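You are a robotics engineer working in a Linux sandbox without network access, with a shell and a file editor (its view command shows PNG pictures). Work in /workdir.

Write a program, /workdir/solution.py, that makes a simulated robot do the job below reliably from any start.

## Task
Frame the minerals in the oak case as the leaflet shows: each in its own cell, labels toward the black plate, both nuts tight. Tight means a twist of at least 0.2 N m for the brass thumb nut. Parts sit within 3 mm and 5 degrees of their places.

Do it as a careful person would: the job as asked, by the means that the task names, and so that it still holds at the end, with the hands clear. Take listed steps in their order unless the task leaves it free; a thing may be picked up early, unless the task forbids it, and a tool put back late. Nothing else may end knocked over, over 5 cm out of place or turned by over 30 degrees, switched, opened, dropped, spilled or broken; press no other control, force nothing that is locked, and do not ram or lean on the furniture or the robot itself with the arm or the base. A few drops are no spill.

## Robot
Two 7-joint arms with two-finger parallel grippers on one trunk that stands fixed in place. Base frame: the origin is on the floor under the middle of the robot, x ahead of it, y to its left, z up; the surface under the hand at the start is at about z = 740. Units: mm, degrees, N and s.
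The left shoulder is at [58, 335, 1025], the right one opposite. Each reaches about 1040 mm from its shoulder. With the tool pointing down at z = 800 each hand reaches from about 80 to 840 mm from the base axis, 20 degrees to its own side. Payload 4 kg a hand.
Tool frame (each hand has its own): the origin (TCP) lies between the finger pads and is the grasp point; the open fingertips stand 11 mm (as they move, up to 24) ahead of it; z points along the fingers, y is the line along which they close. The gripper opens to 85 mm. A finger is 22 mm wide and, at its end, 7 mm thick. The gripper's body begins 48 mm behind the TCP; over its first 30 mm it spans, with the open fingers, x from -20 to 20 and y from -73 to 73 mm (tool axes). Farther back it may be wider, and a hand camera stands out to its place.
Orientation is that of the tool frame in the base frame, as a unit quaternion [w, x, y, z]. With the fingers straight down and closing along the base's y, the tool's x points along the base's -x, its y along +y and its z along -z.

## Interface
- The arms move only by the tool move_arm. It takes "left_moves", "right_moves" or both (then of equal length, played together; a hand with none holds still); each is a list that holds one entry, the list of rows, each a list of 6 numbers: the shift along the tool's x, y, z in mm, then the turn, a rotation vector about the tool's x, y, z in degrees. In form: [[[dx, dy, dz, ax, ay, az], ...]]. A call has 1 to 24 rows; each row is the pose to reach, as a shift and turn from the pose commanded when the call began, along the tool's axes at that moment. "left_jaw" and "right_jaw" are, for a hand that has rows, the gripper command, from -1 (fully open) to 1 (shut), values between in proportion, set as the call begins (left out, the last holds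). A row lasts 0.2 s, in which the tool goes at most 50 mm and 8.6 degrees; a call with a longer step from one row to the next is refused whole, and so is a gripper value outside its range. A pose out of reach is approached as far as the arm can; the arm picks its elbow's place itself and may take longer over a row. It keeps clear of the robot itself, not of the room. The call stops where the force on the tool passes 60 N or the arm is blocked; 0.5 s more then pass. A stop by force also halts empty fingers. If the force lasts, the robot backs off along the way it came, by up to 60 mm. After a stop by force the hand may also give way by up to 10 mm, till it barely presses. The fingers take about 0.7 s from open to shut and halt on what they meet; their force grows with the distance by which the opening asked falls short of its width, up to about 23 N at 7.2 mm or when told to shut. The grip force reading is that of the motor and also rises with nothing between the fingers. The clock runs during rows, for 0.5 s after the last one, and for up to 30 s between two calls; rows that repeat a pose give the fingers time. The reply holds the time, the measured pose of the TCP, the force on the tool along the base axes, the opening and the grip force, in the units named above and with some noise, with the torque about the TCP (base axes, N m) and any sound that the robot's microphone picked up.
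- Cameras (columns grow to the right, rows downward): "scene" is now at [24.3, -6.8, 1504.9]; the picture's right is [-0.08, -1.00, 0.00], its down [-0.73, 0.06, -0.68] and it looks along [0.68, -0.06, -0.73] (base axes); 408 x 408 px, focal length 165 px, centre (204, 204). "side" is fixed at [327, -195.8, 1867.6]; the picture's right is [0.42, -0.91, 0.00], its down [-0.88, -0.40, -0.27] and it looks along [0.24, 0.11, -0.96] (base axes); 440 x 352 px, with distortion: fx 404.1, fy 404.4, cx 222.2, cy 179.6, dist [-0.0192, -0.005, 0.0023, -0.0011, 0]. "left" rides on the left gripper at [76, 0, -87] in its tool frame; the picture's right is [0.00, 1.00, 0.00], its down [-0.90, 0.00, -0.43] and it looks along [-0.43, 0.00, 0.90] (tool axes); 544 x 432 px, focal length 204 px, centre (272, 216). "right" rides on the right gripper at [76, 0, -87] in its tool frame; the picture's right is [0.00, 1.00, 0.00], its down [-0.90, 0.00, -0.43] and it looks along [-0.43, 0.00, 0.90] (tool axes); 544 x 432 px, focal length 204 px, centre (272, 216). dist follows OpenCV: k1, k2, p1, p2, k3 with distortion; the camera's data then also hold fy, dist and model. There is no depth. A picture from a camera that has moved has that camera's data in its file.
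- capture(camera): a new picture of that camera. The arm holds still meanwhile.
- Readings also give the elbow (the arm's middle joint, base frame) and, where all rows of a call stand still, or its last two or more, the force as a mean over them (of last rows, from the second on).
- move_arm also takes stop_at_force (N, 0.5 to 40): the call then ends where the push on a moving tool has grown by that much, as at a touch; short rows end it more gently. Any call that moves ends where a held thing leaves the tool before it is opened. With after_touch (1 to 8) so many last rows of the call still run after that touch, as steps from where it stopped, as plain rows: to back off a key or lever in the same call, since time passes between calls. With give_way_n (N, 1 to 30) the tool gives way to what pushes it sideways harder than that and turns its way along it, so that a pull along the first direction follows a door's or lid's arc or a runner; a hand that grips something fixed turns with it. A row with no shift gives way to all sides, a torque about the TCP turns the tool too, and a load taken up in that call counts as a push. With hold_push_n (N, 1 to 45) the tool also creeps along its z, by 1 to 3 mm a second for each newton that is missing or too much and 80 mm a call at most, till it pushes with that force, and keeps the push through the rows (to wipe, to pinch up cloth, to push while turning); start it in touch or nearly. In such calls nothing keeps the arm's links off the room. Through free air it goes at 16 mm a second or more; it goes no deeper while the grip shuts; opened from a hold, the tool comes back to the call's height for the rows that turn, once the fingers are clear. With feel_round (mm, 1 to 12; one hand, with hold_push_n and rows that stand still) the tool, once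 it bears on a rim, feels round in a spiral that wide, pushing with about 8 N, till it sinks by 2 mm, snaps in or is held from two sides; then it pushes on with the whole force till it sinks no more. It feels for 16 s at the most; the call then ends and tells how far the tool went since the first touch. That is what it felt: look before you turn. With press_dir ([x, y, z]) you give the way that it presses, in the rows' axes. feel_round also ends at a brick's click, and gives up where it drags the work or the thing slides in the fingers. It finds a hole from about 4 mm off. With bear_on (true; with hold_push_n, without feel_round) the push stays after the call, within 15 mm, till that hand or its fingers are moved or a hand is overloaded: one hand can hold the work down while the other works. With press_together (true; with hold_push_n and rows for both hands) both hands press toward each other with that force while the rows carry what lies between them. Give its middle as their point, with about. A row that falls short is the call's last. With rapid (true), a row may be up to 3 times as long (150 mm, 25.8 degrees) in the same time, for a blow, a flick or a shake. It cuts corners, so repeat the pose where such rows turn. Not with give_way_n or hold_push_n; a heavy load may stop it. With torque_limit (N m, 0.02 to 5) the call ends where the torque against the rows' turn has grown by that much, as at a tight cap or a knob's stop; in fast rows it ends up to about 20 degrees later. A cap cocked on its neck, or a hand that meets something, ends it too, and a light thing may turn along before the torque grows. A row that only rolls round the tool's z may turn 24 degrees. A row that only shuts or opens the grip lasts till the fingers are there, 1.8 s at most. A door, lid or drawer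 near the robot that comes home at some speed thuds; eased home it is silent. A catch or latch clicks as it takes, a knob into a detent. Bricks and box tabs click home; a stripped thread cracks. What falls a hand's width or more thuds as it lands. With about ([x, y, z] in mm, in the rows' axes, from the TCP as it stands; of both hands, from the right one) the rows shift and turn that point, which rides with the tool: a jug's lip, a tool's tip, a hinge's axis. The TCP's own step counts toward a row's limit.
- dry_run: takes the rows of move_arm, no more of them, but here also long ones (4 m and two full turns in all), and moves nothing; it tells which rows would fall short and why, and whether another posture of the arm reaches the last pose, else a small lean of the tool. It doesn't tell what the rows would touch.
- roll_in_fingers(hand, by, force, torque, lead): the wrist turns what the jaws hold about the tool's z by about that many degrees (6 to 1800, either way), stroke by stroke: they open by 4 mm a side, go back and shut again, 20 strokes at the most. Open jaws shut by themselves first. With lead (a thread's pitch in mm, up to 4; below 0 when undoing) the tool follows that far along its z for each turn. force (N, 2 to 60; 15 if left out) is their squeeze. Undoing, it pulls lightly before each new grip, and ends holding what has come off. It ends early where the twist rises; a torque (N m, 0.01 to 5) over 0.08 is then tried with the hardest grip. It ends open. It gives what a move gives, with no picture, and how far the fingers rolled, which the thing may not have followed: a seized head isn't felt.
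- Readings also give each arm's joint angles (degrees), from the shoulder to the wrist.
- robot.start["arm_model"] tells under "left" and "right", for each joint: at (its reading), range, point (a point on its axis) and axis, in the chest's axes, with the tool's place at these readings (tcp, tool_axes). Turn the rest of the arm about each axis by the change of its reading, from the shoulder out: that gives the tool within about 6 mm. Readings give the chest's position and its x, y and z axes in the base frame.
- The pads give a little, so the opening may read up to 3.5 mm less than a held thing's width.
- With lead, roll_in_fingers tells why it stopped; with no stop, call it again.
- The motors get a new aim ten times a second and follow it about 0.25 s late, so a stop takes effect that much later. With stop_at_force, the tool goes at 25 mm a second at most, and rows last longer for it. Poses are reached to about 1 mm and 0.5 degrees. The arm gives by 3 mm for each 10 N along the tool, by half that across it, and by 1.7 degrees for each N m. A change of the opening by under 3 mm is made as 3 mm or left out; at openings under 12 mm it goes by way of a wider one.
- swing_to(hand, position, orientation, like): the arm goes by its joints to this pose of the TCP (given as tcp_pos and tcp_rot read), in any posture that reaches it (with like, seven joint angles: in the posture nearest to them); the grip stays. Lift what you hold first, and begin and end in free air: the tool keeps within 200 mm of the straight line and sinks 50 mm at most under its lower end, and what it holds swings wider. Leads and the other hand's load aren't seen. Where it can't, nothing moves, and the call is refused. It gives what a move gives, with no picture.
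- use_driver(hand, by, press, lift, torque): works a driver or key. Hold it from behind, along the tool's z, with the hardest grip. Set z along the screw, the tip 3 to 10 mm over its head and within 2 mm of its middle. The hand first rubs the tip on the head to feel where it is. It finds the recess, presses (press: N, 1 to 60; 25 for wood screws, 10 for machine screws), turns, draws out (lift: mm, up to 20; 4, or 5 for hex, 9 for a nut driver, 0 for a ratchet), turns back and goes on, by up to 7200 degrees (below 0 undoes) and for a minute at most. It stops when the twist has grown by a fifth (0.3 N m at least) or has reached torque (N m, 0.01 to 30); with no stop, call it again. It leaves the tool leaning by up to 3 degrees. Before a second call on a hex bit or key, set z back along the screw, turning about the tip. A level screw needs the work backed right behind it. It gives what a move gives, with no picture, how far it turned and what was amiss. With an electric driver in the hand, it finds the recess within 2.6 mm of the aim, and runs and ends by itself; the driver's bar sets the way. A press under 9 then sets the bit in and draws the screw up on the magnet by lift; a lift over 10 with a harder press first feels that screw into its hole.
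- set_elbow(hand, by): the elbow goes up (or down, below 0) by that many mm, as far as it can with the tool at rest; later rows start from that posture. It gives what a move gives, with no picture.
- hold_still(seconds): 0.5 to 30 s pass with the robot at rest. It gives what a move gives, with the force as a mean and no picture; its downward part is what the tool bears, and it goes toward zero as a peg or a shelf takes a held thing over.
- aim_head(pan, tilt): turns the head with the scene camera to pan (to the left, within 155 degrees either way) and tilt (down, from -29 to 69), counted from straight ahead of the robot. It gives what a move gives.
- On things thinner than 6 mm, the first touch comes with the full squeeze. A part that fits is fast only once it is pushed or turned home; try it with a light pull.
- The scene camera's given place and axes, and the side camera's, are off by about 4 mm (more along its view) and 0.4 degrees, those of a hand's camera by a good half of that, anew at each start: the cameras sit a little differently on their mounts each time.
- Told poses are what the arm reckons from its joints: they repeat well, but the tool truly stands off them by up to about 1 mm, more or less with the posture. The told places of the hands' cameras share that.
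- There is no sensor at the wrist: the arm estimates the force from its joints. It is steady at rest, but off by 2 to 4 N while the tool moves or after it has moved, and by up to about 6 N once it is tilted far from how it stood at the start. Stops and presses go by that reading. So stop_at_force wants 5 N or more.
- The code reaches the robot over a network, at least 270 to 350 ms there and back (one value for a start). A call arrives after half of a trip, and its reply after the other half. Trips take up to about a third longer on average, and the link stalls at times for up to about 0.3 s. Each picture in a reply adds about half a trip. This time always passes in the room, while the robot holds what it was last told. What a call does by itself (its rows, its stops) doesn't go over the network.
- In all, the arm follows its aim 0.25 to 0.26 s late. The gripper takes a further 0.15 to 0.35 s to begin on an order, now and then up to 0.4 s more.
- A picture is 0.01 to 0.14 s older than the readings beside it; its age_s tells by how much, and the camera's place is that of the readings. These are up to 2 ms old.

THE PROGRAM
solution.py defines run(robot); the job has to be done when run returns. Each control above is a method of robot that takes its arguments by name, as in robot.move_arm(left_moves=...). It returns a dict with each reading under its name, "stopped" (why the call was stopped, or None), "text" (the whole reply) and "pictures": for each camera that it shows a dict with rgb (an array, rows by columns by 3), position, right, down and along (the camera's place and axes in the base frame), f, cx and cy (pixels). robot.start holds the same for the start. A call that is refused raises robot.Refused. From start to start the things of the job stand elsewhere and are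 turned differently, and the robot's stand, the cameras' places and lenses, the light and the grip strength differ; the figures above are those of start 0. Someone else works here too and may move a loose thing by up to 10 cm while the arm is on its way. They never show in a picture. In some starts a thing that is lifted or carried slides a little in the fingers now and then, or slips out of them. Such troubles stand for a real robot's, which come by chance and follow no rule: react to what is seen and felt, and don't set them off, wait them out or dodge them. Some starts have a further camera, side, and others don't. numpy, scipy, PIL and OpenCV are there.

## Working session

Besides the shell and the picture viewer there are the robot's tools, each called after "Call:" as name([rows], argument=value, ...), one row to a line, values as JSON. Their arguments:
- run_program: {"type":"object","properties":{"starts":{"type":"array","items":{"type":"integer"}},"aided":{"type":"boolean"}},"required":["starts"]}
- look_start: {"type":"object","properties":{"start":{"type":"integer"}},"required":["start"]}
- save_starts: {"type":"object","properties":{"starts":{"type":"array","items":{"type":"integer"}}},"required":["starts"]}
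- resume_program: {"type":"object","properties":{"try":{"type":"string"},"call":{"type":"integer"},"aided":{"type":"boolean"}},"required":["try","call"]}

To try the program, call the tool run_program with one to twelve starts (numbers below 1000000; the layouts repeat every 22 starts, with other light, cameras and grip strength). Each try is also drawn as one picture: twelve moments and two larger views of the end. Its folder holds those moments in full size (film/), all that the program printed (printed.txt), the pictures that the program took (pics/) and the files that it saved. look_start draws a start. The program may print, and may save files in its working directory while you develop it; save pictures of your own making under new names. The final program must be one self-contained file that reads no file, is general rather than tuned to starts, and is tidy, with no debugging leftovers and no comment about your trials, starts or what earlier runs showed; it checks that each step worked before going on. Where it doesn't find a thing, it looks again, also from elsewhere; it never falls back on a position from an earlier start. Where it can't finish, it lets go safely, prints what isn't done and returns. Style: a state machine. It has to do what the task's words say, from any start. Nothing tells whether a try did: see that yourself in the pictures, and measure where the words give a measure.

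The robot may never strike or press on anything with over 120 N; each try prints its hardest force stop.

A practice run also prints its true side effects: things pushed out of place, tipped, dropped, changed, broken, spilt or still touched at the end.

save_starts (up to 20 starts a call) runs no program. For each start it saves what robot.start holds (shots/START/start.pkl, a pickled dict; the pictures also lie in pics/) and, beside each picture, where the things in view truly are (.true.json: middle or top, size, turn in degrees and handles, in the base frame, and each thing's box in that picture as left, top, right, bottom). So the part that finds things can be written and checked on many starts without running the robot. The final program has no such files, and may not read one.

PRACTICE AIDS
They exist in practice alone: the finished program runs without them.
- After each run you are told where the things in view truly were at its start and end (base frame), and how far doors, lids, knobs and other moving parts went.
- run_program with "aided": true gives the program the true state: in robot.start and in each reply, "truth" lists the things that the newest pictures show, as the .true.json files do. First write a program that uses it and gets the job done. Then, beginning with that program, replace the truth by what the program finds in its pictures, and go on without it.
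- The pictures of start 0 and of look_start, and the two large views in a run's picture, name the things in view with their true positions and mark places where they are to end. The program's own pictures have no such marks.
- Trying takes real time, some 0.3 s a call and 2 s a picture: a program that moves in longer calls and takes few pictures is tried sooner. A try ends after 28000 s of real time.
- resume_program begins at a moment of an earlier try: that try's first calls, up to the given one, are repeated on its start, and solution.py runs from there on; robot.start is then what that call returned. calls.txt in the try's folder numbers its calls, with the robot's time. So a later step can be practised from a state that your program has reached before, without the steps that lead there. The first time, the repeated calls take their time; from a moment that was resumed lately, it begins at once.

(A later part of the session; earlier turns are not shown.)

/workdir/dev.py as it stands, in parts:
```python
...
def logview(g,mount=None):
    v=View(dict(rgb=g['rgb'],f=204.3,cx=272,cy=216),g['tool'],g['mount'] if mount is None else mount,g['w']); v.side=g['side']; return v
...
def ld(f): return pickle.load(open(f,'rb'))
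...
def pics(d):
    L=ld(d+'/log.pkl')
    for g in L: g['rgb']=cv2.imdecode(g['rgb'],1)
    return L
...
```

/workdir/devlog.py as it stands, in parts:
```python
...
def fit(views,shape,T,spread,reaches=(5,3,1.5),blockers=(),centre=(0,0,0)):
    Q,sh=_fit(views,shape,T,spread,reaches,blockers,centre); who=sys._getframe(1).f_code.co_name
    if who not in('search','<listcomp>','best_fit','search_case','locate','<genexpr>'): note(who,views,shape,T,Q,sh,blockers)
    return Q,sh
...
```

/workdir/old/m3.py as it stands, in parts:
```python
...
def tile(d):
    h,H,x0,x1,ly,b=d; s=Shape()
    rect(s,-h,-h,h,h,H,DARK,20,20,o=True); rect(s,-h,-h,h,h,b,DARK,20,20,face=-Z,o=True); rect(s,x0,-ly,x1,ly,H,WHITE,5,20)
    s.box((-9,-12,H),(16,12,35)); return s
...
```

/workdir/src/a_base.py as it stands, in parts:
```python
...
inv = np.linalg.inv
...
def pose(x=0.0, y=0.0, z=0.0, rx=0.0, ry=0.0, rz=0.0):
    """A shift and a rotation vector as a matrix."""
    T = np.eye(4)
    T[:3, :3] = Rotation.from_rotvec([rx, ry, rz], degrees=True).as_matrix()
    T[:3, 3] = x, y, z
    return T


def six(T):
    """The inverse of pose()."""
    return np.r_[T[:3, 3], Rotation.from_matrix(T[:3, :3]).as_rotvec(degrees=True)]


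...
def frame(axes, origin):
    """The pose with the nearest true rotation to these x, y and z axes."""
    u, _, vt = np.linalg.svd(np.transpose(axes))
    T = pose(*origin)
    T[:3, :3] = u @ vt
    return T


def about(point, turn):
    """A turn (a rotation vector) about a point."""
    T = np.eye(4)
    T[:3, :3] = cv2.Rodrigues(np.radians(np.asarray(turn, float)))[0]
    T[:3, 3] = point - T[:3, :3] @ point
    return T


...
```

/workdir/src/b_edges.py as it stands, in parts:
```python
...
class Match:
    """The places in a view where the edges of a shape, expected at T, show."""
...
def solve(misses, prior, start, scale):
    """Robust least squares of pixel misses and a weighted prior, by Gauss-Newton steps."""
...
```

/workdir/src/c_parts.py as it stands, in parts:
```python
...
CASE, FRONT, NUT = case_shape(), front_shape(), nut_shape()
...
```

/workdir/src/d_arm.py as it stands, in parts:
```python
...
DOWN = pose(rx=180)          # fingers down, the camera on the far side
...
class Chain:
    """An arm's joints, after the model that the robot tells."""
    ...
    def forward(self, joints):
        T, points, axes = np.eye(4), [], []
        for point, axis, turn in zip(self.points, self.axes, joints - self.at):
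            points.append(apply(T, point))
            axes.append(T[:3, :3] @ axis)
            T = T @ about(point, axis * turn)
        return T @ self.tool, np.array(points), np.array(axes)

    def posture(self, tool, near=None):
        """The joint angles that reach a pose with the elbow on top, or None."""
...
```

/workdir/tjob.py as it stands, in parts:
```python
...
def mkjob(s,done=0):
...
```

```bash
cd /workdir && cat runs/043_start211/pics/000_left.json; echo; cat runs/0*/pics/000_{left,right}.json | grep -o '"f": [0-9.]*\|dist' | sort | uniq -c; cat > t.py <<'E'
from tjob import *
for run in ('043_start211','043_start200'):
  L=pics('runs/'+run); mounts={g['side']:g['mount'] for g in L}; s0,K=ld(f'runs/{run}/kept.pkl'); st=K[min(K)]
  for i,g in enumerate(L[:60]):
    if g['side']=='left' and g['tag'][:4] in('surv','cali'):
        v=logview(g,mounts['left']); T=st['area']; Q,s=fit([v],CASE,T,(5,5,5,1,1,1)); t=[t for t in g['truth'] if 'case' in t['name']][0]
        print(i,g['tag'][:4],six(inv(T)@Q),round(s,2),t['centre'][:2],six(v.tool@DOWN).round())
  break
E
python t.py; grep -E "swing<(survey|calib).* l " runs/043_start211/log.txt | head -10 | cut -c1-190
```

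```text
{"position": [378.7, 71.9, 1155.4], "right": [0.0085, 1.0, 0.0018], "down": [0.9009, -0.0084, 0.4338], "along": [0.4338, -0.002, -0.901], "f": 204.3, "cx": 272.0, "cy": 216.0, "age_s": 0.051}
    110 "f": 204.3
4 surv [-0.96 -1.52  0.49  0.02 -0.07 -0.41] 0.99 [593.0, -171.0] [ 470.  110. 1020.   -0.  -30.    0.]
5 surv [-3.27 -0.66 -3.25  0.52 -0.15 -0.31] 1.0 [593.0, -171.0] [ 470.  345. 1020.    0.  -30.   -0.]
6 surv [-2.93 -0.62 -1.27  0.12 -0.   -0.41] 1.0 [593.0, -171.0] [599. 260. 980.  -0. -25.   0.]
7 surv [-0.49 -3.13  1.74 -0.08 -0.13 -0.41] 0.97 [593.0, -171.0] [ 380.    0. 1000.   -0.  -35.    0.]
8 cali [-0.1   0.18  0.18  0.1  -0.17 -0.03] 0.98 [593.0, -171.0] [ 540. -163.  908.   -2.   -2.   -5.]
9 cali [-0.33 -0.22 -0.06  0.04 -0.07  0.01] 0.97 [593.0, -171.0] [ 564. -202.  912.  -10.   -1.   75.]
10 cali [-1.18 -1.14  0.37  0.08  0.03 -0.23] 0.97 [593.0, -171.0] [ 541. -179.  909.  -26.   -4.   74.]
11 cali [-1.91 -2.04  0.3   0.01  0.03 -0.36] 0.98 [593.0, -171.0] [ 505. -130.  877.  -20.  -23.   -4.]
12 cali [-1.38 -1.73  0.28  0.03 -0.03 -0.3 ] 1.0 [593.0, -171.0] [552. -94. 885.  -1. -27. -83.]
13 cali [ 0.07  0.07 -0.23  0.18 -0.07 -0.04] 0.99 [593.0, -171.0] [ 581. -122.  908.   -0.   -3.  -85.]
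45 surv [-1.96 -1.47  0.67  0.18 -0.   -0.45] 0.93 [593.0, -171.0] [430. 160. 990.  -0. -30.   0.]
46 surv [-2.74  0.6  -0.72  0.25 -0.41  0.04] 0.97 [593.0, -171.0] [430. 345. 990.   0. -30.  -0.]
47 surv [-2.36  0.19  0.31  0.02 -0.3  -0.03] 1.0 [593.0, -171.0] [560. 310. 950.  -0. -25.   0.]
48 surv [-1.1  -3.79  1.78 -0.08 -0.06 -0.48] 0.92 [593.0, -171.0] [340.  50. 970.   0. -35.   0.]
53 surv [-1.08 -1.78  0.66  0.03 -0.11 -0.37] 0.98 [593.0, -171.0] [510.  60. 980.  -0. -30.  -0.]
54 surv [-3.02 -0.77 -0.82 -0.04 -0.23 -0.16] 0.99 [593.0, -171.0] [510. 345. 980.  -0. -30.  -0.]
55 surv [-2.64  0.42  0.26  0.22 -0.02 -0.42] 0.98 [593.0, -171.0] [640. 210. 940.  -0. -25.  -0.]
56 surv [-1.07 -2.93  1.33 -0.04  0.04 -0.42] 0.95 [593.0, -171.0] [420. -50. 960.   0. -35.  -0.]
  #11 swing<survey l 44.9 [ 469.4  109.7 1019.7] [ -0.  -30.1   0.1] F [-1.6  2.6  0.6] w 85.1 0.1 [ 39   9  -2 111  30  41 -61]  
  #13 swing<survey l 49.8 [ 470.   344.8 1019.8] [ -0.  -30.   -0.1] F [-1.6  1.2  1.4] w 85.1 0.0 [ -3  -2   0 122  -4  30   6]  
  #15 swing<survey l 52.3 [599.9 259.8 979.9] [ -0.1 -24.8   0.1] F [-2.3  1.7  1.6] w 85.1 0.2 [  9  20  -1 100   7  35 -15]  
  #17 swing<survey l 57.9 [379.5   0.2 999.8] [ -0.  -34.8   0.2] F [ 0.6  1.9 -0.2] w 85.1 0.1 [ 67  14   0 111  44  49 -94]  
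  #19 swing<calibrate l 68.0 [ 539.9 -162.7  908. ] [-1.8 -2.4 -4.6] F [-1.7  0.4 -0.2] w 85.1 0.0 [ 45  58  -2  37   2  82 -42]  
  #21 swing<calibrate l 73.6 [ 564.2 -201.2  911.9] [-9.5 -1.2 75. ] F [-3.2  1.2  0.2] w 85.1 0.0 [  47   62    1   30   -1   80 -121]  
  #23 swing<calibrate l 77.2 [ 540.8 -179.1  908.5] [-26.2  -4.   74. ] F [0.1 1.  1.1] w 85.1 0.1 [  48   44    2   73    0   39 -123]  
  #25 swing<calibrate l 82.7 [ 505.9 -130.3  877.5] [-19.8 -22.7  -4.5] F [0.  1.5 4.7] w 85.1 0.0 [ 47  37   1  96   4  17 -46]  
  #27 swing<calibrate l 88.8 [552.4 -94.3 885. ] [ -0.6 -27.4 -83. ] F [-1.3 -0.1  1.5] w 85.1 0.1 [39 39 -1 87 -2 29 46]  
  #29 swing<calibrate l 93.0 [ 581.  -121.6  907.8] [ -0.   -3.3 -85. ] F [-0.7  0.5  1. ] w 85.1 0.0 [41 59  0 36  0 82 44]  
```

```bash
cd /workdir && cat > tkin.py <<'E'
from tjob import *
ARMS={a.side:a for a in mkjob(0).arms}
def err(ax,off):
    T=np.eye(4)
    for p,a,o in zip(*ax,off): T=T@about(p,a*o)
    return T
for run in sys.argv[1:]:
    L=pics('runs/'+run); s0,K=ld(f'runs/{run}/kept.pkl'); st=K[min(K)]; C=st['area']; told={g['side']:g['mount'] for g in L[:8]}; cal={s:m[1] for s,m in zip(('right','left'),st['mounts'])}
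    chains={s:Chain(s0['arm_model'][s],frame(s0['chest axes'],s0['chest position'])) for s in told}
    G_=[g for g in L if g['tag'].strip() in('survey','calibrate')][-20:]; M=[]; AX=[]
    for g in G_:
        v=logview(g,cal[g['side']]); M.append(Match(v,CASE,fit([v],CASE,C,(5,5,5,1,1,1))[0],1.5)); c=chains[g['side']]; AX.append(c.forward(c.posture(g['tool']))[1:])
    def cams(v):
        P={'right':v[4:19],'left':v[19:34]}
        return [pose(*P[g['side']][12:])@err(ax,P[g['side']][6:12])@g['tool']@told[g['side']]@pose(*P[g['side']][:6]) for g,ax in zip(G_,AX)]
    def misses(v): return np.concatenate([m.misses(C@pose(*v[:3],rz=v[3]),c) for m,c in zip(M,cams(v))])
    out=[]
    for js,bs in((1e-3,1),(.2,1e-3),(.2,.5)):
        sp=np.r_[10,10,10,5,np.tile([2,2,3.5,.3,.3,.3,.2]+[js]*5+[bs]*3,2)]; v=np.zeros(34)
        for sc in(8,2,.6): v=solve(misses,lambda v:v/sp,v,sc)
        T=C@pose(*v[:3],rz=v[3]); R=[]
        for m,c in zip(M,cams(v)): m.view.camera=c; R.append(six(inv(T)@fit([m.view],CASE,T,(3,3,3,0,0,1),(3,1.5))[0])[[0,1,2,5]])
        out.append(np.abs(R).max(0))
        if bs<.01: vv=v; TT=T
    t=[t for t in L[0]['truth'] if 'case' in t['name']][0]
    print(run,*out,'J',vv[10:16],vv[25:31],(TT[:3,3]-(*t['centre'][:2],749)).round(1),flush=True)
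E
export OMP_NUM_THREADS=1; (python tkin.py 043_start{211,200,201,202,203,204} > /tmp/a.txt 2>&1 & python tkin.py 043_start{205,206,207,208,209,210} >/tmp/b.txt 2>&1; wait); cat /tmp/a.txt /tmp/b.txt
```

```text
043_start211 [0.63 3.17 3.97 0.47] [0.29 0.52 0.37 0.1 ] [0.25 0.48 0.36 0.12] J [ 0.11 -0.01  0.04 -0.04  0.01  0.03] [-0.12  0.01  0.21 -0.01 -0.39  0.05] [-0.2 -0.2 -0.2]
043_start200 [0.72 0.59 0.37 0.06] [0.58 0.35 0.42 0.06] [0.47 0.29 0.39 0.04] J [-0.   -0.   -0.12 -0.1  -0.    0.09] [-0.1  -0.   -0.06 -0.09 -0.04 -0.05] [-0.5 -0.2 -0. ]
043_start201 [0.33 0.87 0.46 0.07] [0.15 0.52 0.57 0.09] [0.13 0.46 0.5  0.08] J [-0.1  -0.02 -0.06 -0.03 -0.02 -0.03] [ 0.03 -0.07  0.   -0.01  0.05 -0.  ] [ 0.2  0.5 -0.2]
043_start202 [0.27 0.4  0.3  0.07] [0.23 0.35 0.25 0.08] [0.21 0.27 0.22 0.09] J [-0.08  0.05 -0.06 -0.04 -0.01  0.03] [-0.05 -0.04 -0.04  0.03 -0.    0.02] [-0.  -0.  -0.1]
043_start203 [0.39 0.55 0.67 0.06] [0.33 0.29 0.42 0.05] [0.37 0.3  0.51 0.04] J [ 0.   -0.06  0.01  0.04 -0.12  0.03] [-0.01  0.01  0.02 -0.01  0.01 -0.05] [-0.2 -0.2 -0.5]
043_start204 [0.14 0.51 0.39 0.08] [0.25 0.36 0.24 0.08] [0.23 0.38 0.27 0.07] J [-0.04  0.04 -0.11 -0.03 -0.05 -0.01] [-0.02  0.05 -0.04 -0.02 -0.01  0.01] [ 0.2 -0.2 -0.7]
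043_start205 [0.14 0.36 0.37 0.04] [0.19 0.28 0.36 0.06] [0.21 0.31 0.28 0.05] J [-0.12  0.01 -0.03 -0.08 -0.01  0.05] [-0.09  0.07 -0.07 -0.03  0.01  0.01] [ 0.5 -0.3 -0.4]
043_start206 [0.37 0.38 0.49 0.04] [0.26 0.41 0.49 0.05] [0.24 0.37 0.44 0.04] J [ 0.06 -0.02 -0.02 -0.02  0.    0.06] [ 0.03  0.   -0.   -0.07 -0.02  0.04] [ 0.1 -0.1  0.1]
043_start207 [0.28 0.56 0.29 0.05] [0.26 0.28 0.4  0.05] [0.26 0.31 0.38 0.05] J [-0.03  0.05 -0.02 -0.03  0.03 -0.04] [ 0.04 -0.06  0.01  0.08 -0.   -0.08] [-0.4 -0.6 -0.4]
043_start208 [0.28 0.47 0.36 0.08] [0.27 0.59 0.5  0.08] [0.27 0.61 0.5  0.08] J [-0.07  0.12 -0.1  -0.09 -0.05  0.03] [ 0.03 -0.13  0.08  0.1   0.05 -0.05] [0.  0.2 0.5]
043_start209 [0.19 1.02 0.33 0.05] [0.24 0.29 0.26 0.06] [0.23 0.24 0.31 0.05] J [ 0.11  0.09  0.01 -0.08 -0.01 -0.06] [-0.08  0.08 -0.03 -0.06 -0.01  0.02] [ 0.5 -0.3 -0.3]
043_start210 [0.24 0.39 0.51 0.13] [0.21 0.3  0.38 0.15] [0.2  0.31 0.4  0.14] J [-0.09  0.05 -0.1   0.   -0.02  0.03] [-0.05 -0.03 -0.    0.03 -0.01 -0.02] [ 0.6 -0.1 -0.2]
```

```bash
cd /workdir; ls; wc -l src/*; cp -r src old/src_043; cat src/a_base.py src/b_edges.py
```

```text
build.py
cal0.pkl
cal5.pkl
cols.pkl
dev.py
devlog.py
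drops.pkl
ed.py
lg.py
m1.py
m3h.py
mkdrops.py
mont.py
okp
old
pics
reach.py
runs
s2cal.pkl
s2g.pkl
s2hover.pkl
s2j.pkl
s2long.pkl
s2n.pkl
sd.py
shots
solution.py
src
st.py
start0
story.py
t.py
t2.py
t2.txt
tcol.py
tfalse.py
tfind.py
tiles2.pkl
tjob.py
tkin.py
tl.out
tl.sh
tlie.py
tloc.py
tplan.py
tres.py
truth.py
tseek.py
tsur.py
v
x1.py
x2.py
x3.py
x4.py
x5.py
xb.py
xlib.py
   99 src/a_base.py
  279 src/b_edges.py
  143 src/c_parts.py
  168 src/d_arm.py
  134 src/e_find.py
  150 src/e_tumbled.py
  293 src/f_plan.py
  700 src/g_job.py
 1966 total
import contextlib
import copy
import enum
import functools
import itertools
from collections import namedtuple

import cv2
import numpy as np
from scipy.optimize import linear_sum_assignment
from scipy.spatial.distance import cdist
from scipy.spatial.transform import Rotation

# ----------------------------------------------------------------------------
# Poses: 4 x 4 matrices, mm and degrees
# ----------------------------------------------------------------------------

X, Y, Z = np.eye(3)
inv = np.linalg.inv
norm = np.linalg.norm


def pose(x=0.0, y=0.0, z=0.0, rx=0.0, ry=0.0, rz=0.0):
    """A shift and a rotation vector as a matrix."""
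    T = np.eye(4)
    T[:3, :3] = Rotation.from_rotvec([rx, ry, rz], degrees=True).as_matrix()
    T[:3, 3] = x, y, z
    return T


def six(T):
    """The inverse of pose()."""
    return np.r_[T[:3, 3], Rotation.from_matrix(T[:3, :3]).as_rotvec(degrees=True)]


def apply(T, points):
    return np.asarray(points, float) @ T[:3, :3].T + T[:3, 3]


def unit(vectors):
    return vectors / (norm(vectors, axis=-1, keepdims=True) + 1e-12)


def yaw_of(T):
    return np.degrees(np.arctan2(T[1, 0], T[0, 0]))


def lean_of(T):
    """The angle between a frame's z axis and the vertical."""
    return np.degrees(np.arccos(np.clip(T[2, 2], -1, 1)))


def wrap(angle, period=360.0):
    return (angle + period / 2) % period - period / 2


def at_height(T, z):
    return raised(T, z - T[2, 3])


def raised(T, height):
    T = T.copy()
    T[2, 3] += height
    return T


def backed(tool, distance):
    """A tool's pose drawn back along its fingers."""
    return tool @ raised(np.eye(4), -distance)


def frame(axes, origin):
    """The pose with the nearest true rotation to these x, y and z axes."""
    u, _, vt = np.linalg.svd(np.transpose(axes))
    T = pose(*origin)
    T[:3, :3] = u @ vt
    return T


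def about(point, turn):
    """A turn (a rotation vector) about a point."""
    T = np.eye(4)
    T[:3, :3] = cv2.Rodrigues(np.radians(np.asarray(turn, float)))[0]
    T[:3, 3] = point - T[:3, :3] @ point
    return T


def gap(A, B):
    """The distance and the angle between two poses."""
    step = six(inv(A) @ B)
    return norm(step[:3]), norm(step[3:])


def way_between(start, end):
    """Poses along the straight way."""
    way = six(inv(start) @ end)
    return [start @ pose(*share * way) for share in np.linspace(0, 1, 9)]


# ----------------------------------------------------------------------------
# Fitting edge models to pictures
# ----------------------------------------------------------------------------

FAINTEST_EDGE = 2.5          # the least change of brightness across an edge
EDGE_NOISE = 0.6             # pixels
OAK, BRASS, WHITE, DARK, ANY = (1, 0, -0.5), (0.5, 0.3, -0.8), (0.2, 0.3, 0.5), (-0.4, -0.4, -0.2), (0, 0, 0)


class Shape:
    """Points on a thing's edges, in its own frame, its long straight edges, and its boxes and panes.

    Each point lies between two faces. Its tint weighs red, green and blue so
    that the first face (for an outline: the whole body) outshines what is next to it;
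    with a tint of zero any change of colour counts. A thin thing also has a shape
    for what lies beyond its ends, where its edges must not go on.
    """

    def __init__(self):
        self.rows = np.zeros((0, 13))
        self.beyond = None
        self.lines, self.boxes, self.panes = [], [], []

    def add(self, points, face, side, tint, outline=False):
        parts = [np.broadcast_to(np.asarray(v, float), np.shape(points)) for v in (points, face, side, tint)]
        self.rows = np.r_[self.rows, np.c_[np.hstack(parts), np.full(len(points), outline)]]

    def line(self, a, b, face, side, tint, outline=False, step=2.5, trim=1.2):
        a, b = np.asarray(a, float), np.asarray(b, float)
        length = norm(b - a)
        along = np.linspace(trim, length - trim, max(2, int(length / step)))
        self.add(a + np.outer(along / length, b - a), face, side, tint, outline)
        if length > 40:
            self.lines += [(a, b), (b, a)]

    def rectangle(self, low, high, z, tint, face=Z, hole=False, **how):
        (x0, y0), (x1, y1), out = low, high, -1 if hole else 1
        for a, b, side in (((x0, y0), (x1, y0), -Y), ((x0, y1), (x1, y1), Y),
                           ((x0, y0), (x0, y1), -X), ((x1, y0), (x1, y1), X)):
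            self.line((*a, z), (*b, z), face, out * side, tint, **how)

    def circle(self, centre, radius, tint, face=Z, hole=False, outline=False, count=24):
        angles = np.arange(count) * 2 * np.pi / count
        out = np.c_[np.cos(angles), np.sin(angles), 0 * angles]
        self.add(centre + radius * out, face, -out if hole else out, tint, outline)

    def uprights(self, corners, bottom, top, tint):
        """The outlines at the corners of a prism, which go round against the clock."""
        sides = unit(np.cross(np.roll(corners, -1, 0) - np.array(corners), Z))
        for corner, before, after in zip(corners, np.roll(sides, 1, 0), sides):
            self.line(corner + bottom * Z, corner + top * Z, before, after, tint, outline=True)

    def add_untinted(self):
        """Lets the outline's edges also count against any colour, and between two faces that both show."""
        points, first, second = np.split(self.rows[self.rows[:, 12] > 0, :9], 3, axis=1)
        self.add(points, first, second, ANY)
        self.add(points, second, first, ANY)

    def box(self, low, high):
        self.boxes.append((low, high))

    def lattice(self, shares):
        """The points at these shares of each box's length, width and height."""
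        shares = np.array(list(itertools.product(shares, repeat=3)))
        return np.concatenate([low + shares * (high - low) for low, high in np.array(self.boxes)])

    def corners(self):
        return self.lattice((0, 1))


def facing(rows, eyes):
    """For eyes given in a shape's frame: 1 where an edge point shows with its first face, -1 with its second, else 0."""
    points = rows[:, :3]
    first, second = (eyes @ normals.T - (points * normals).sum(1) for normals in (rows[:, 3:6], rows[:, 6:9]))
    return np.sign(first) * np.where(rows[:, 12], first * second < 0, first > 0.15 * cdist(eyes, points))


def hidden(points, eye, T, boxes):
    """Which points lie behind one of the boxes (given in the frame T) as seen from the eye."""
    if not len(boxes):
        return np.zeros(len(points), bool)
    boxes, back = np.asarray(boxes, float), inv(T)
    start = apply(back, points)[:, None]
    ray = apply(back, eye) - start
    ray[np.abs(ray) < 1e-9] = 1e-9
    a, b = (boxes[:, 0] - start) / ray, (boxes[:, 1] - start) / ray
    enter, leave = np.minimum(a, b).max(2), np.maximum(a, b).min(2)
    return ((enter < leave) & (leave > 0) & (enter < 1)).any(1)


def directions(level):
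    """Per pixel a direction, of length up to 1, toward the brighter side."""
    slope = np.dstack([cv2.Sobel(level, -1, 1, 0), cv2.Sobel(level, -1, 0, 1)]) / 8
    return slope / np.hypot(norm(slope, axis=2, keepdims=True), 3)


class View:
    """A hand camera's picture with the poses of the camera and the tool."""

    def __init__(self, picture, tool, mount, opening):
        self.rgb = picture["rgb"].astype(np.float32)
        self.smooth = cv2.GaussianBlur(160 * (self.rgb / 160) ** 2.2, (0, 0), 0.7)
        self.slopes = {}
        self.f = picture["f"]
        self.centre = np.array([picture["cx"], picture["cy"]]) - 0.5
        self.tool, self.camera, self.opening = tool, tool @ mount, opening

    def by_hue(self):
        """The same view with its colours as ratios, so that they count as much in the shade."""
        view, logs = copy.copy(self), cv2.GaussianBlur(220 * np.log(self.rgb + 40), (0, 0), 0.7)
        view.smooth = logs + (self.smooth - logs).mean(2, keepdims=True)
        return view

    def project(self, points, camera=None):
        local = apply(inv(self.camera if camera is None else camera), points)
        return self.centre + self.f * local[..., :2] / np.maximum(local[..., 2:], 1e-3)

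    def colours(self, pixels):
        """The picture at pixel places of the shape (n, m, 2)."""
        return cv2.remap(self.smooth, pixels.astype(np.float32), None, cv2.INTER_CUBIC,
                         borderMode=cv2.BORDER_REPLICATE)

    def support(self, points, along, tint):
        """How well, from -1 to 1, the picture bears out edges: with more of the tint on their left, and on either side.

        The points and their directions are given in the camera's frame, in the shape (n, 3, m).
        """
        if tint not in self.slopes:
            self.slopes[tint] = directions(cv2.GaussianBlur(220 * np.log(self.rgb + 40) @ np.float32(tint), (0, 0), 1.0))
        flat = points[:, :2] / np.maximum(points[:, 2:], 1e-3)
        dx, dy = np.moveaxis(along[:, :2] - flat * along[:, 2:], 1, 0)
        slope = cv2.remap(self.slopes[tint], *np.float32(np.moveaxis(self.f * flat + self.centre[:, None], 1, 0)), cv2.INTER_LINEAR)
        across = (slope[..., 0] * dy - slope[..., 1] * dx) / np.sqrt(dx * dx + dy * dy + 1e-9)
        return across * np.abs(across), 2 * across ** 2 - slope[..., 0] ** 2 - slope[..., 1] ** 2

    def sees(self, points, blockers=(), border=4):
        pixels, size = self.project(points), np.array(self.rgb.shape[1::-1])
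        seen = ((pixels > border) & (pixels < size - 1 - border)).all(1)
        for T, boxes in [*blockers, (self.tool, gripper_boxes(self.opening, margin=2.5))]:
            seen &= ~hidden(points, self.camera[:3, 3], T, boxes)
        return seen

    def shows(self, shape, T, blockers=()):
        """Which edge points of a shape at T are in plain sight."""
        outside = shape.rows[:, :3] + 0.3 * (shape.rows[:, 3:6] + shape.rows[:, 6:9])
        turned, = facing(shape.rows, apply(inv(T), [self.camera[:3, 3]]))
        return (turned != 0) & self.sees(apply(T, outside), [*blockers, (T, shape.boxes)])


class Match:
    """The places in a view where the edges of a shape, expected at T, show."""

    def __init__(self, view, shape, T, reach, blockers=()):
        rows = shape.rows
        points, face, side, outline = rows[:, :3], rows[:, 3:6], rows[:, 6:9], rows[:, 12] > 0
        use = view.shows(shape, T, blockers)
        self.view, self.expected, self.points = view, int(use.sum()), points[use]
        self.pixels = self.normals = np.zeros((0, 2))
        if not self.expected:
            return
        inward = -(side + face * outline[:, None])[use]
        pixels = view.project(apply(T, self.points))
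        along = view.project(apply(T, self.points + 0.1 * np.cross(face, side)[use])) - pixels
        along /= norm(along, axis=1, keepdims=True) + 1e-12
        normals = along[:, ::-1] * [1, -1]
        normals *= np.sign(((view.project(apply(T, self.points + 0.1 * inward)) - pixels) * normals).sum(1))[:, None]
        steps = np.arange(-reach - 1, reach + 1.01, 0.5)
        lines = pixels[:, None] + steps[:, None] * normals[:, None]
        colour = sum(view.colours(lines + k * along[:, None]) for k in (-1, 0, 1)) / 3
        change, tints = colour[:, 2:] - colour[:, :-2], rows[use, None, 9:12]
        slope = np.where(tints.any(2), (change * tints).sum(2), 0.6 * norm(change, axis=2))
        left, middle, right = slope[:, :-2], slope[:, 1:-1], slope[:, 2:]
        peaks = np.where((middle >= left) & (middle > right), middle, 0)
        best = (peaks / (1 + 0.5 * (steps[2:-2] / reach) ** 2)).argmax(1)
        pick = np.arange(len(best)), best
        offset = steps[2:-2][best] + 0.25 * (left[pick] - right[pick]) / np.minimum(
            left[pick] - 2 * middle[pick] + right[pick], -1e-6)
        found = peaks[pick] > FAINTEST_EDGE
        self.points, self.normals = self.points[found], normals[found]
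        self.pixels = (pixels + offset[:, None] * normals)[found]

    def misses(self, T, camera=None):
        """By how many pixels the shape at T misses each edge."""
        return ((self.view.project(apply(T, self.points), camera) - self.pixels) * self.normals).sum(1)


def solve(misses, prior, start, scale):
    """Robust least squares of pixel misses and a weighted prior, by Gauss-Newton steps."""
    value = np.array(start, float)
    for _ in range(5):
        miss, held = misses(value), prior(value)
        nudges = value + 1e-3 * np.eye(len(value))
        weight = 1 / (1 + (miss / scale) ** 2) / EDGE_NOISE
        slopes = np.array([np.r_[(misses(v) - miss) * weight, prior(v) - held] for v in nudges]).T * 1e3
        step = np.linalg.lstsq(slopes, -np.r_[miss * weight, held], rcond=None)[0]
        value += step
        if np.abs(step).max() < 0.01:
            break
    return value


def fit(views, shape, T, spread, reaches=(5, 3, 1.5), blockers=(), centre=(0, 0, 0)):
    """Refines the pose T; spread tells how far it may be shifted, and turned about the centre.

    Returns the pose and the share of the expected edge points that agree with it.
    """
    spread = np.asarray(spread, float)
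    basis = np.eye(6)[spread > 0]
    value = np.zeros(len(basis))

    def placed(v):
        step = v @ basis
        return T @ pose(*step[:3]) @ about(np.asarray(centre, float), step[3:])

    for reach in reaches:
        matches = [Match(view, shape, placed(value), reach, blockers) for view in views]
        if sum(len(m.points) for m in matches) < 12:
            return T, 0.0
        value = solve(lambda v: np.concatenate([m.misses(placed(v)) for m in matches]),
                      lambda v: v / spread[spread > 0], value, 0.4 * reach)
    agree = sum((np.abs(m.misses(placed(value))) < 0.7).sum() for m in matches)
    return placed(value), agree / sum(m.expected for m in matches)


def best_fit(views, shape, T, spread, reaches=(5, 3, 1.5), blockers=()):
    """The best of the fits that begin at T and a little to each side of it."""
    starts = [T, *(T @ pose(*7 * way) for way in (X, -X, Y, -Y))]
    fits = [fit(views, shape, start, spread, reaches, blockers) for start in starts]
    best = max(fits, key=lambda result: result[1])
    return best if best[1] > fits[0][1] + 0.03 else fits[0]


def fingertip(opening):
    """How far the fingertips stand ahead of the TCP."""
    return np.sqrt(57.5 ** 2 - (opening / 2 - 5.7) ** 2) - 33.0


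def gripper_boxes(opening, margin=0.0):
    """The palm, the fingers and their links, in the tool frame."""
    tip, half_gap = fingertip(opening), opening / 2
    boxes = [((-38, -38, -140), (38, 38, -62)), ((-22, -25, -62), (22, 25, -50))]
    for half, near, far, bottom, top in ((11, 0, 7, 0, 38), (11, 0, 13, 6, 38), (14, 0, 20, 38, 50), (14, 0, 33, 46, 62),
                                         (20, -0.5 * half_gap, 39, 58, 75), (20, -half_gap, 47, 68, 85),
                                         (20, -half_gap, 62 - 0.7 * half_gap, 80, 110)):
        for sign in (1, -1):
            ys = sorted((sign * (half_gap + near), sign * min(half_gap + far, 76)))
            boxes.append(((-half, ys[0], tip - top), (half, ys[1], tip - bottom)))
    return np.array(boxes, float) + np.array([-margin, margin])[:, None]


def calibrate(views, told_mount, shape, T):
    """Finds the camera's true mount and the pose of a level thing from views from several sides.

    The unknowns are the thing's place and yaw, the mount's error, and a small error of the arm in each view.
    """
    spread = np.r_[10, 10, 10, 5, 2, 2, 3.5, [0.3] * 3, np.tile([0.25] * 3 + [0.04] * 3, len(views))]
    value = np.zeros(len(spread))

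    def unpack(v):
        mount = told_mount @ pose(*v[4:10])
        cameras = [view.tool @ pose(*error) @ mount for view, error in zip(views, v[10:].reshape(-1, 6))]
        return T @ pose(*v[:3], rz=v[3]), mount, cameras

    def misses(v):
        placed, _, cameras = unpack(v)
        return np.concatenate([match.misses(placed, camera) for match, camera in zip(matches, cameras)])

    matches = [Match(view, shape, best_fit([view], shape, T, (5, 5, 5, 0.5, 0.5, 2), (10, 7, 5, 3, 1.5))[0], 1.5) for view in views]
    for reach in (8, 5, 3, 1.5):
        value = solve(misses, lambda v: v / spread, value, reach)
        placed, _, cameras = unpack(value)
        for view, camera in zip(views, cameras):
            view.camera = camera
        matches = [Match(view, shape, placed, reach) for view in views]
    value = solve(misses, lambda v: v / spread, value, EDGE_NOISE)
    share = (np.abs(misses(value)) < 0.7).sum() / max(1, sum(match.expected for match in matches))
    return *unpack(value)[:2], share
```

```bash
cd /workdir; cat src/c_parts.py src/d_arm.py
```

```text
# ----------------------------------------------------------------------------
# The kit. The case's frame lies in the middle of its underside, x away from the
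# black plate and y to the left; each part's frame lies in its underside too.
# ----------------------------------------------------------------------------

OUTER, INNER = np.array([74.0, 148.0]), np.array([60.0, 122.0])
FLOOR, RIM, STUD_TOP, STUD_Y = 6.0, 46.0, 71.0, 136.0
SLOT_YS = (-62.0, 0.0, 62.0)
DIVIDER_HEIGHT, LONG_HALF, SHORT_HALF = 22.0, 125.25, 63.25
TILE_HALF, TILE_HEIGHT, STONE_X, STONE_TOP = 27.5, 8.0, 4.0, 37.0
FRONT_HEIGHT, GLASS_TOP = 14.0, 3.0
NUT_RADIUS, NUT_HEIGHT, PITCH = 13.0, 15.0, 1.0
BOARD_OUTLINE, BOARD_THICKNESS = ((-123, -529), (390, 529)), 9.0

# In the leaflet's order, with each stone's brightness, redness and blueness (logarithms of ratios).
STONES = {"amethyst": (0.22, 0.41, 0.53), "pyrite": (-0.08, 0.2, -0.8),
          "malachite": (-0.3, -0.7, -0.39), "rose quartz": (0.6, 0.28, 0.01),
          "jasper": (-0.16, 0.87, -0.17), "lapis": (-0.12, -0.27, 0.56),
          "calcite": (0.63, 0.06, -0.09), "obsidian": (-0.54, 0.06, -0.03)}
CELLS = [(x, y) for x in (31.0, -31.0) for y in (93.0, 31.0, -31.0, -93.0)]


def add_walls(shape, height):
    (x, y), (inner_x, inner_y) = OUTER, INNER + 0.8
    for low, high in (((inner_x, -y), (x, y)), ((-x, -y), (-inner_x, y)),
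                      ((-x, inner_y), (x, y)), ((-x, -y), (x, -inner_y))):
        shape.box((*low, 0), (*high, height - 0.1))


def case_shape():
    shape = Shape()
    shape.rectangle(-OUTER, OUTER, RIM, OAK)
    x, y = INNER
    ends = [-y, *(slot + side for slot in SLOT_YS for side in (-2.5, 2.5)), y]
    for sign in (1, -1):
        for a, b in zip(ends[::2], ends[1::2]):
            shape.line((sign * x, a, RIM), (sign * x, b, RIM), Z, -sign * X, OAK)
        for side in (1, -1):
            shape.line((side * 2.5, sign * y, RIM), (side * x, sign * y, RIM), Z, -sign * Y, OAK)
            shape.line((side * 2.5, sign * y, RIM), (side * 2.5, sign * (y + 4), RIM), Z, -side * X, OAK)
            for slot in SLOT_YS:
                edge = slot + side * 2.5
                shape.line((sign * x, edge, RIM), (sign * (x + 4), edge, RIM), Z, -side * Y, OAK)
        shape.box((-3, sign * STUD_Y - 3, RIM), (3, sign * STUD_Y + 3, STUD_TOP))
    shape.box((*-INNER, 0), (*INNER, FLOOR - 0.5))
    add_walls(shape, RIM)
    return shape


def divider_shape(half, notches=()):
    """A divider along y, known by its white top."""
    shape = Shape()
    shape.beyond = Shape()
    for end, side in itertools.product((1, -1), (1, -1)):
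        a, b = ((2 * side, end * (half + more), DIVIDER_HEIGHT) for more in (4, 26))
        shape.beyond.line(a, b, Z, side * X, WHITE)
    ends = [-half, *(notch + side for notch in notches for side in (-3.75, 3.75)), half]
    for a, b in zip(ends[::2], ends[1::2]):
        shape.rectangle((-2, a), (2, b), DIVIDER_HEIGHT, WHITE)
        shape.add([(x, y, DIVIDER_HEIGHT) for x in (-0.3, 0.3) for y in (a, b)], Z, [-Y, Y] * 2, WHITE)
    shape.box((-2, -half, 0), (2, half, DIVIDER_HEIGHT - 0.1))
    return shape


def tile_shape(outline=True):
    """A specimen's tile; in a dark cell only its label shows."""
    shape = Shape()
    corner = np.array([TILE_HALF, TILE_HALF])
    if outline:
        shape.rectangle(-corner, corner, TILE_HEIGHT, DARK, outline=True, trim=3)
        shape.rectangle(-corner, corner, 0, DARK, face=-Z, outline=True, trim=3)
    shape.rectangle((-25.45, -24.15), (-14.15, 24.15), TILE_HEIGHT, WHITE)
    shape.box((STONE_X - 15, -13, TILE_HEIGHT), (STONE_X + 15, 13, STONE_TOP))
    shape.box((*-corner, 0), (*corner, TILE_HEIGHT - 0.1))
    return shape


def front_shape():
    shape = Shape()
    shape.rectangle(-OUTER, OUTER, FRONT_HEIGHT, OAK)
    shape.rectangle(-INNER, INNER, FRONT_HEIGHT, OAK, hole=True)
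    for sign in (1, -1):
        shape.circle((0, sign * STUD_Y, FRONT_HEIGHT), 3.7, OAK, hole=True, count=12)
    add_walls(shape, FRONT_HEIGHT)
    shape.panes = [((*-INNER, 0), (*INNER, GLASS_TOP - 1.5))]
    return shape


def nut_shape():
    shape = Shape()
    shape.circle((0, 0, NUT_HEIGHT), 3, (0.5, 0.5, 0), hole=True)
    shape.circle((0, 0, NUT_HEIGHT), NUT_RADIUS, ANY, count=48)
    for x, y in ((12, 5), (9, 9), (5, 12)):
        shape.box((-x, -y, 4), (x, y, NUT_HEIGHT - 0.1))
    shape.box((-6, -6, 0.1), (6, 6, 4))
    return shape


def lying_divider_shape(half, notches, edge):
    """A divider with its +x face up; the notches open at the height of that edge."""
    middle, other = DIVIDER_HEIGHT / 2, DIVIDER_HEIGHT - edge
    cuts = [(2, y + side, z) for y in notches for side, z in ((-3, edge), (-2.5, middle), (2.5, middle), (3, edge))]
    corners = np.array([(2, -half, other), (2, -half, edge), *cuts, (2, half, edge), (2, half, other)])[::-1 if edge else 1]
    shape = Shape()
    for a, b in zip(corners, np.roll(corners, -1, 0)):
        shape.line(a, b, X, unit(np.cross(b - a, X)), WHITE)
    shape.box((-2, -half, 0), (1.9, half, DIVIDER_HEIGHT))
    return shape


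def tumbled_tile_shape():
    """A tile from any side; among its like it need not be the darker one."""
    shape = tile_shape()
    shape.uprights(TILE_HALF * np.array([(-1, -1, 0), (1, -1, 0), (1, 1, 0), (-1, 1, 0)]), 0, TILE_HEIGHT, DARK)
    shape.add_untinted()
    return shape


def tumbled_nut_shape():
    """A nut from any side: its head, its collar and both ends of its hole."""
    shape = Shape()
    for z, radius, face in ((NUT_HEIGHT, NUT_RADIUS, Z), (4, NUT_RADIUS, -Z), (0, 8.7, -Z)):
        shape.circle((0, 0, z), radius, BRASS, face, outline=True)
    shape.uprights([apply(pose(rz=turn), NUT_RADIUS * X) for turn in range(0, 360, 30)], 4, NUT_HEIGHT, BRASS)
    for z, radius, face in ((NUT_HEIGHT, NUT_RADIUS, Z), (4, NUT_RADIUS, -Z)):
        shape.circle((0, 0, z), radius, ANY, face)
    for z, face in ((NUT_HEIGHT, Z), (0, -Z)):
        shape.circle((0, 0, z), 3, ANY, face, hole=True, count=36)
    shape.boxes = NUT.boxes
    return shape


CASE, FRONT, NUT = case_shape(), front_shape(), nut_shape()
TILE, LABEL = tile_shape(), tile_shape(outline=False)
LONG_DIVIDER, SHORT_DIVIDER = divider_shape(LONG_HALF, SLOT_YS), divider_shape(SHORT_HALF)
LYING_LONG, LYING_SHORT = lying_divider_shape(LONG_HALF, SLOT_YS, DIVIDER_HEIGHT), lying_divider_shape(SHORT_HALF, [0], 0)
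TUMBLED_TILE, TUMBLED_NUT = tumbled_tile_shape(), tumbled_nut_shape()
LEAFLET = [((220 + 0.58 * z, -210, z), (500, 210, z + 10)) for z in range(0, 200, 10)]
BESIDE_BOARD = [((-200, y, 0), (500, y + 400, 600)) for y in (-980, 580)]
FEET = {shape: [((-10.5, y - 7, 0), (10.5, y + 7, 8)) for y in (-half, half)]
        for shape, half in ((LONG_DIVIDER, 90), (SHORT_DIVIDER, 40))}


# ----------------------------------------------------------------------------
# The arms
# ----------------------------------------------------------------------------

DOWN = pose(rx=180)          # fingers down, the camera on the far side
FULLY_OPEN = 85.0
MOST_ROWS, MOST_TURN = 24, 31.0          # in one call


class Chain:
    """An arm's joints, after the model that the robot tells."""

    def __init__(self, model, chest):
        self.at, self.limits = np.array(model["at"]), np.array(model["range"])
        self.points = apply(chest, model["point"])
        self.axes = np.array(model["axis"]) @ chest[:3, :3].T
        self.axes /= norm(self.axes, axis=1, keepdims=True)
        self.tool = chest @ frame(model["tool_axes"], model["tcp"])
        self.shoulder, elbow, wrist = self.points[1::2]
        self.wrist = apply(inv(self.tool), wrist)
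        self.length = norm(elbow - self.shoulder) + norm(wrist - elbow)

    def slack(self, tool):
        """How much farther the arm could stretch than this pose needs."""
        return self.length - norm(apply(tool, self.wrist) - self.shoulder)

    def within_reach(self, tool, slack=15.0):
        """The pose, drawn in toward the shoulder if it is too far out."""
        inward = (self.shoulder - apply(tool, self.wrist)) * (1, 1, 0)
        return pose(*inward / norm(inward) * 1.1 * max(0.0, slack - self.slack(tool))) @ tool

    def forward(self, joints):
        T, points, axes = np.eye(4), [], []
        for point, axis, turn in zip(self.points, self.axes, joints - self.at):
            points.append(apply(T, point))
            axes.append(T[:3, :3] @ axis)
            T = T @ about(point, axis * turn)
        return T @ self.tool, np.array(points), np.array(axes)

    def posture(self, tool, near=None):
        """The joint angles that reach a pose with the elbow on top, or None."""
        ahead = apply(tool, self.wrist) - self.shoulder
        bearing = self.axes[0, 2] * np.degrees(np.arctan2(ahead[1], ahead[0]))
        joints = np.array([bearing, 45, 0, 70, 0, 60, 0] if near is None else near)
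        free = [0, 1, 3, 4, 5, 6]
        for _ in range(40):
            T, points, axes = self.forward(joints)
            miss = np.r_[tool[:3, 3] - T[:3, 3], 5 * six(tool @ inv(T))[3:]]
            if norm(miss) < 0.5:
                room = np.minimum(joints - self.limits[:, 0], self.limits[:, 1] - joints)
                return joints if room.min() > 4 and room[6] > 15 else None
            slopes = np.c_[np.radians(np.cross(axes, T[:3, 3] - points)), 5 * axes][free].T
            step = np.linalg.solve(slopes.T @ slopes + 0.02 * np.eye(6), slopes.T @ miss)
            joints[free] += step * min(1, 20 / np.abs(step).max())
            joints[3] = max(joints[3], 3)
        return None

    def can_go(self, start, end):
        """Whether the joints can follow the straight way between two poses."""
        joints = None
        for tool in way_between(start, end):
            joints = self.posture(tool, joints)
            if joints is None or abs(joints[5]) < 15:
                return False
        return True


class Arm:
    """One arm with its gripper and camera."""

    def __init__(self, robot, side):
        self.robot, self.side, self.sign = robot, side, 1 if side == "left" else -1
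        start = robot.start
        self.chain = Chain(start["arm_model"][side], frame(start["chest axes"], start["chest position"]))
        self.read(start)
        self.told_mount = inv(self.tool) @ camera_pose(start["pictures"][side])
        self.mount = self.told_mount
        self.board = None        # the board's height as this arm finds it, once it is calibrated

    def read(self, reply):
        w, x, y, z = reply[self.side + "_tcp_rot"]
        self.tool = pose(*reply[self.side + "_tcp_pos"], *Rotation.from_quat([x, y, z, w]).as_rotvec(degrees=True))
        self.opening = reply[self.side + "_gripper_width"]
        self.elbow = np.array(reply[self.side + "_elbow"])
        self.stopped = reply["stopped"]

    def play(self, rows, opening=None, **options):
        if opening is not None:
            options[self.side + "_jaw"] = float(np.clip(1 - 2 * opening / FULLY_OPEN, -1, 1))
        options[self.side + "_moves"] = [np.asarray(rows, float).tolist()]
        self.read(self.robot.move_arm(**options))

    def move(self, target, step=30.0, rest=0, **options):
        """Goes straight to a pose in rows of at most step mm, and rests there for some rows."""
        way = six(inv(self.tool) @ target)
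        count = int(np.ceil(max(norm(way[:3]) / step, norm(way[3:]) / min(8.0, step / 3), 1)))
        calls = int(np.ceil(max(count / (MOST_ROWS - rest), norm(way[3:]) / MOST_TURN)))
        count, done = int(np.ceil(count / calls)), np.eye(4)
        for call in range(calls):
            poses = [pose(*way * (call + min(1, (i + 1) / count)) / calls) for i in range(count + rest)]
            self.play([six(inv(done) @ T) for T in poses], **options)
            done = poses[-1]
            if self.stopped:
                return
            if norm(way[3:]) > MOST_TURN:
                self.keep_elbow_up()

    def keep_elbow_up(self):
        """A long turn of the hand swings the elbow out, toward the walls."""
        across = unit(np.cross(apply(self.tool, self.chain.wrist) - self.chain.shoulder, Z))
        if abs((self.elbow - self.chain.shoulder) @ across) > 35:
            with contextlib.suppress(self.robot.Refused):
                self.read(self.robot.set_elbow(hand=self.side, by=150))

    def settle(self, target, marks, tolerance):
        """Comes down on a pose anew, with a shake against the joints' friction, till the marks stand over their places."""
        up = target[:3, :3].T @ Z
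        lift, shake = np.r_[3 * up, 0, 0, 0], np.r_[0, 0, 0, 1.2 * up]
        for attempt in range(6):
            way = six(inv(self.tool) @ target) * (0.6 if attempt else 1.0)
            self.play([way + lift + shake] * 2 + [way + lift] * 2 + [way] * 4)
            if norm((apply(self.tool, marks) - apply(target, marks))[:, :2], axis=1).max() < tolerance:
                return

    def jaws(self, opening):
        self.play(np.zeros((5, 6)), opening)

    def is_at(self, target):
        return max(gap(self.tool, target)) < 8

    def try_swing(self, target, **options):
        x, y, z, w = Rotation.from_matrix(target[:3, :3]).as_quat()
        with contextlib.suppress(self.robot.Refused):
            self.read(self.robot.swing_to(hand=self.side, position=target[:3, 3].tolist(), orientation=[w, x, y, z], **options))

    def swing(self, target):
        """Goes to a pose through free air: by the joints, to end with the elbow on top; or else straight, or in any posture."""
        joints = self.chain.posture(target)
        if joints is not None:
            self.try_swing(target, like=joints.tolist())
        if not self.is_at(target):
            self.move(target, rest=2)
        if not self.is_at(target):
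            self.try_swing(target)

    def go(self, target):
        """Goes to a pose through free air, straight if the joints can follow."""
        if self.chain.can_go(self.tool, target):
            self.move(target, rest=2)
        if not self.is_at(target):
            self.swing(target)

    def roll(self, by, torque):
        """Turns a nut with the fingers. Returns how far they went, and whether the twist rose to the torque."""
        reply = self.robot.roll_in_fingers(hand=self.side, by=by, force=15, torque=torque, lead=float(np.sign(by)) * PITCH)
        self.read(reply)
        return abs(reply["fingers rolled"]), "twist" in (self.stopped or "")

    def look(self):
        picture = self.robot.capture(camera=self.side)["pictures"][self.side]
        self.tool = camera_pose(picture) @ inv(self.told_mount)
        return View(picture, self.tool, self.mount, self.opening)


def camera_pose(picture):
    return frame([picture["right"], picture["down"], picture["along"]], picture["position"])
```

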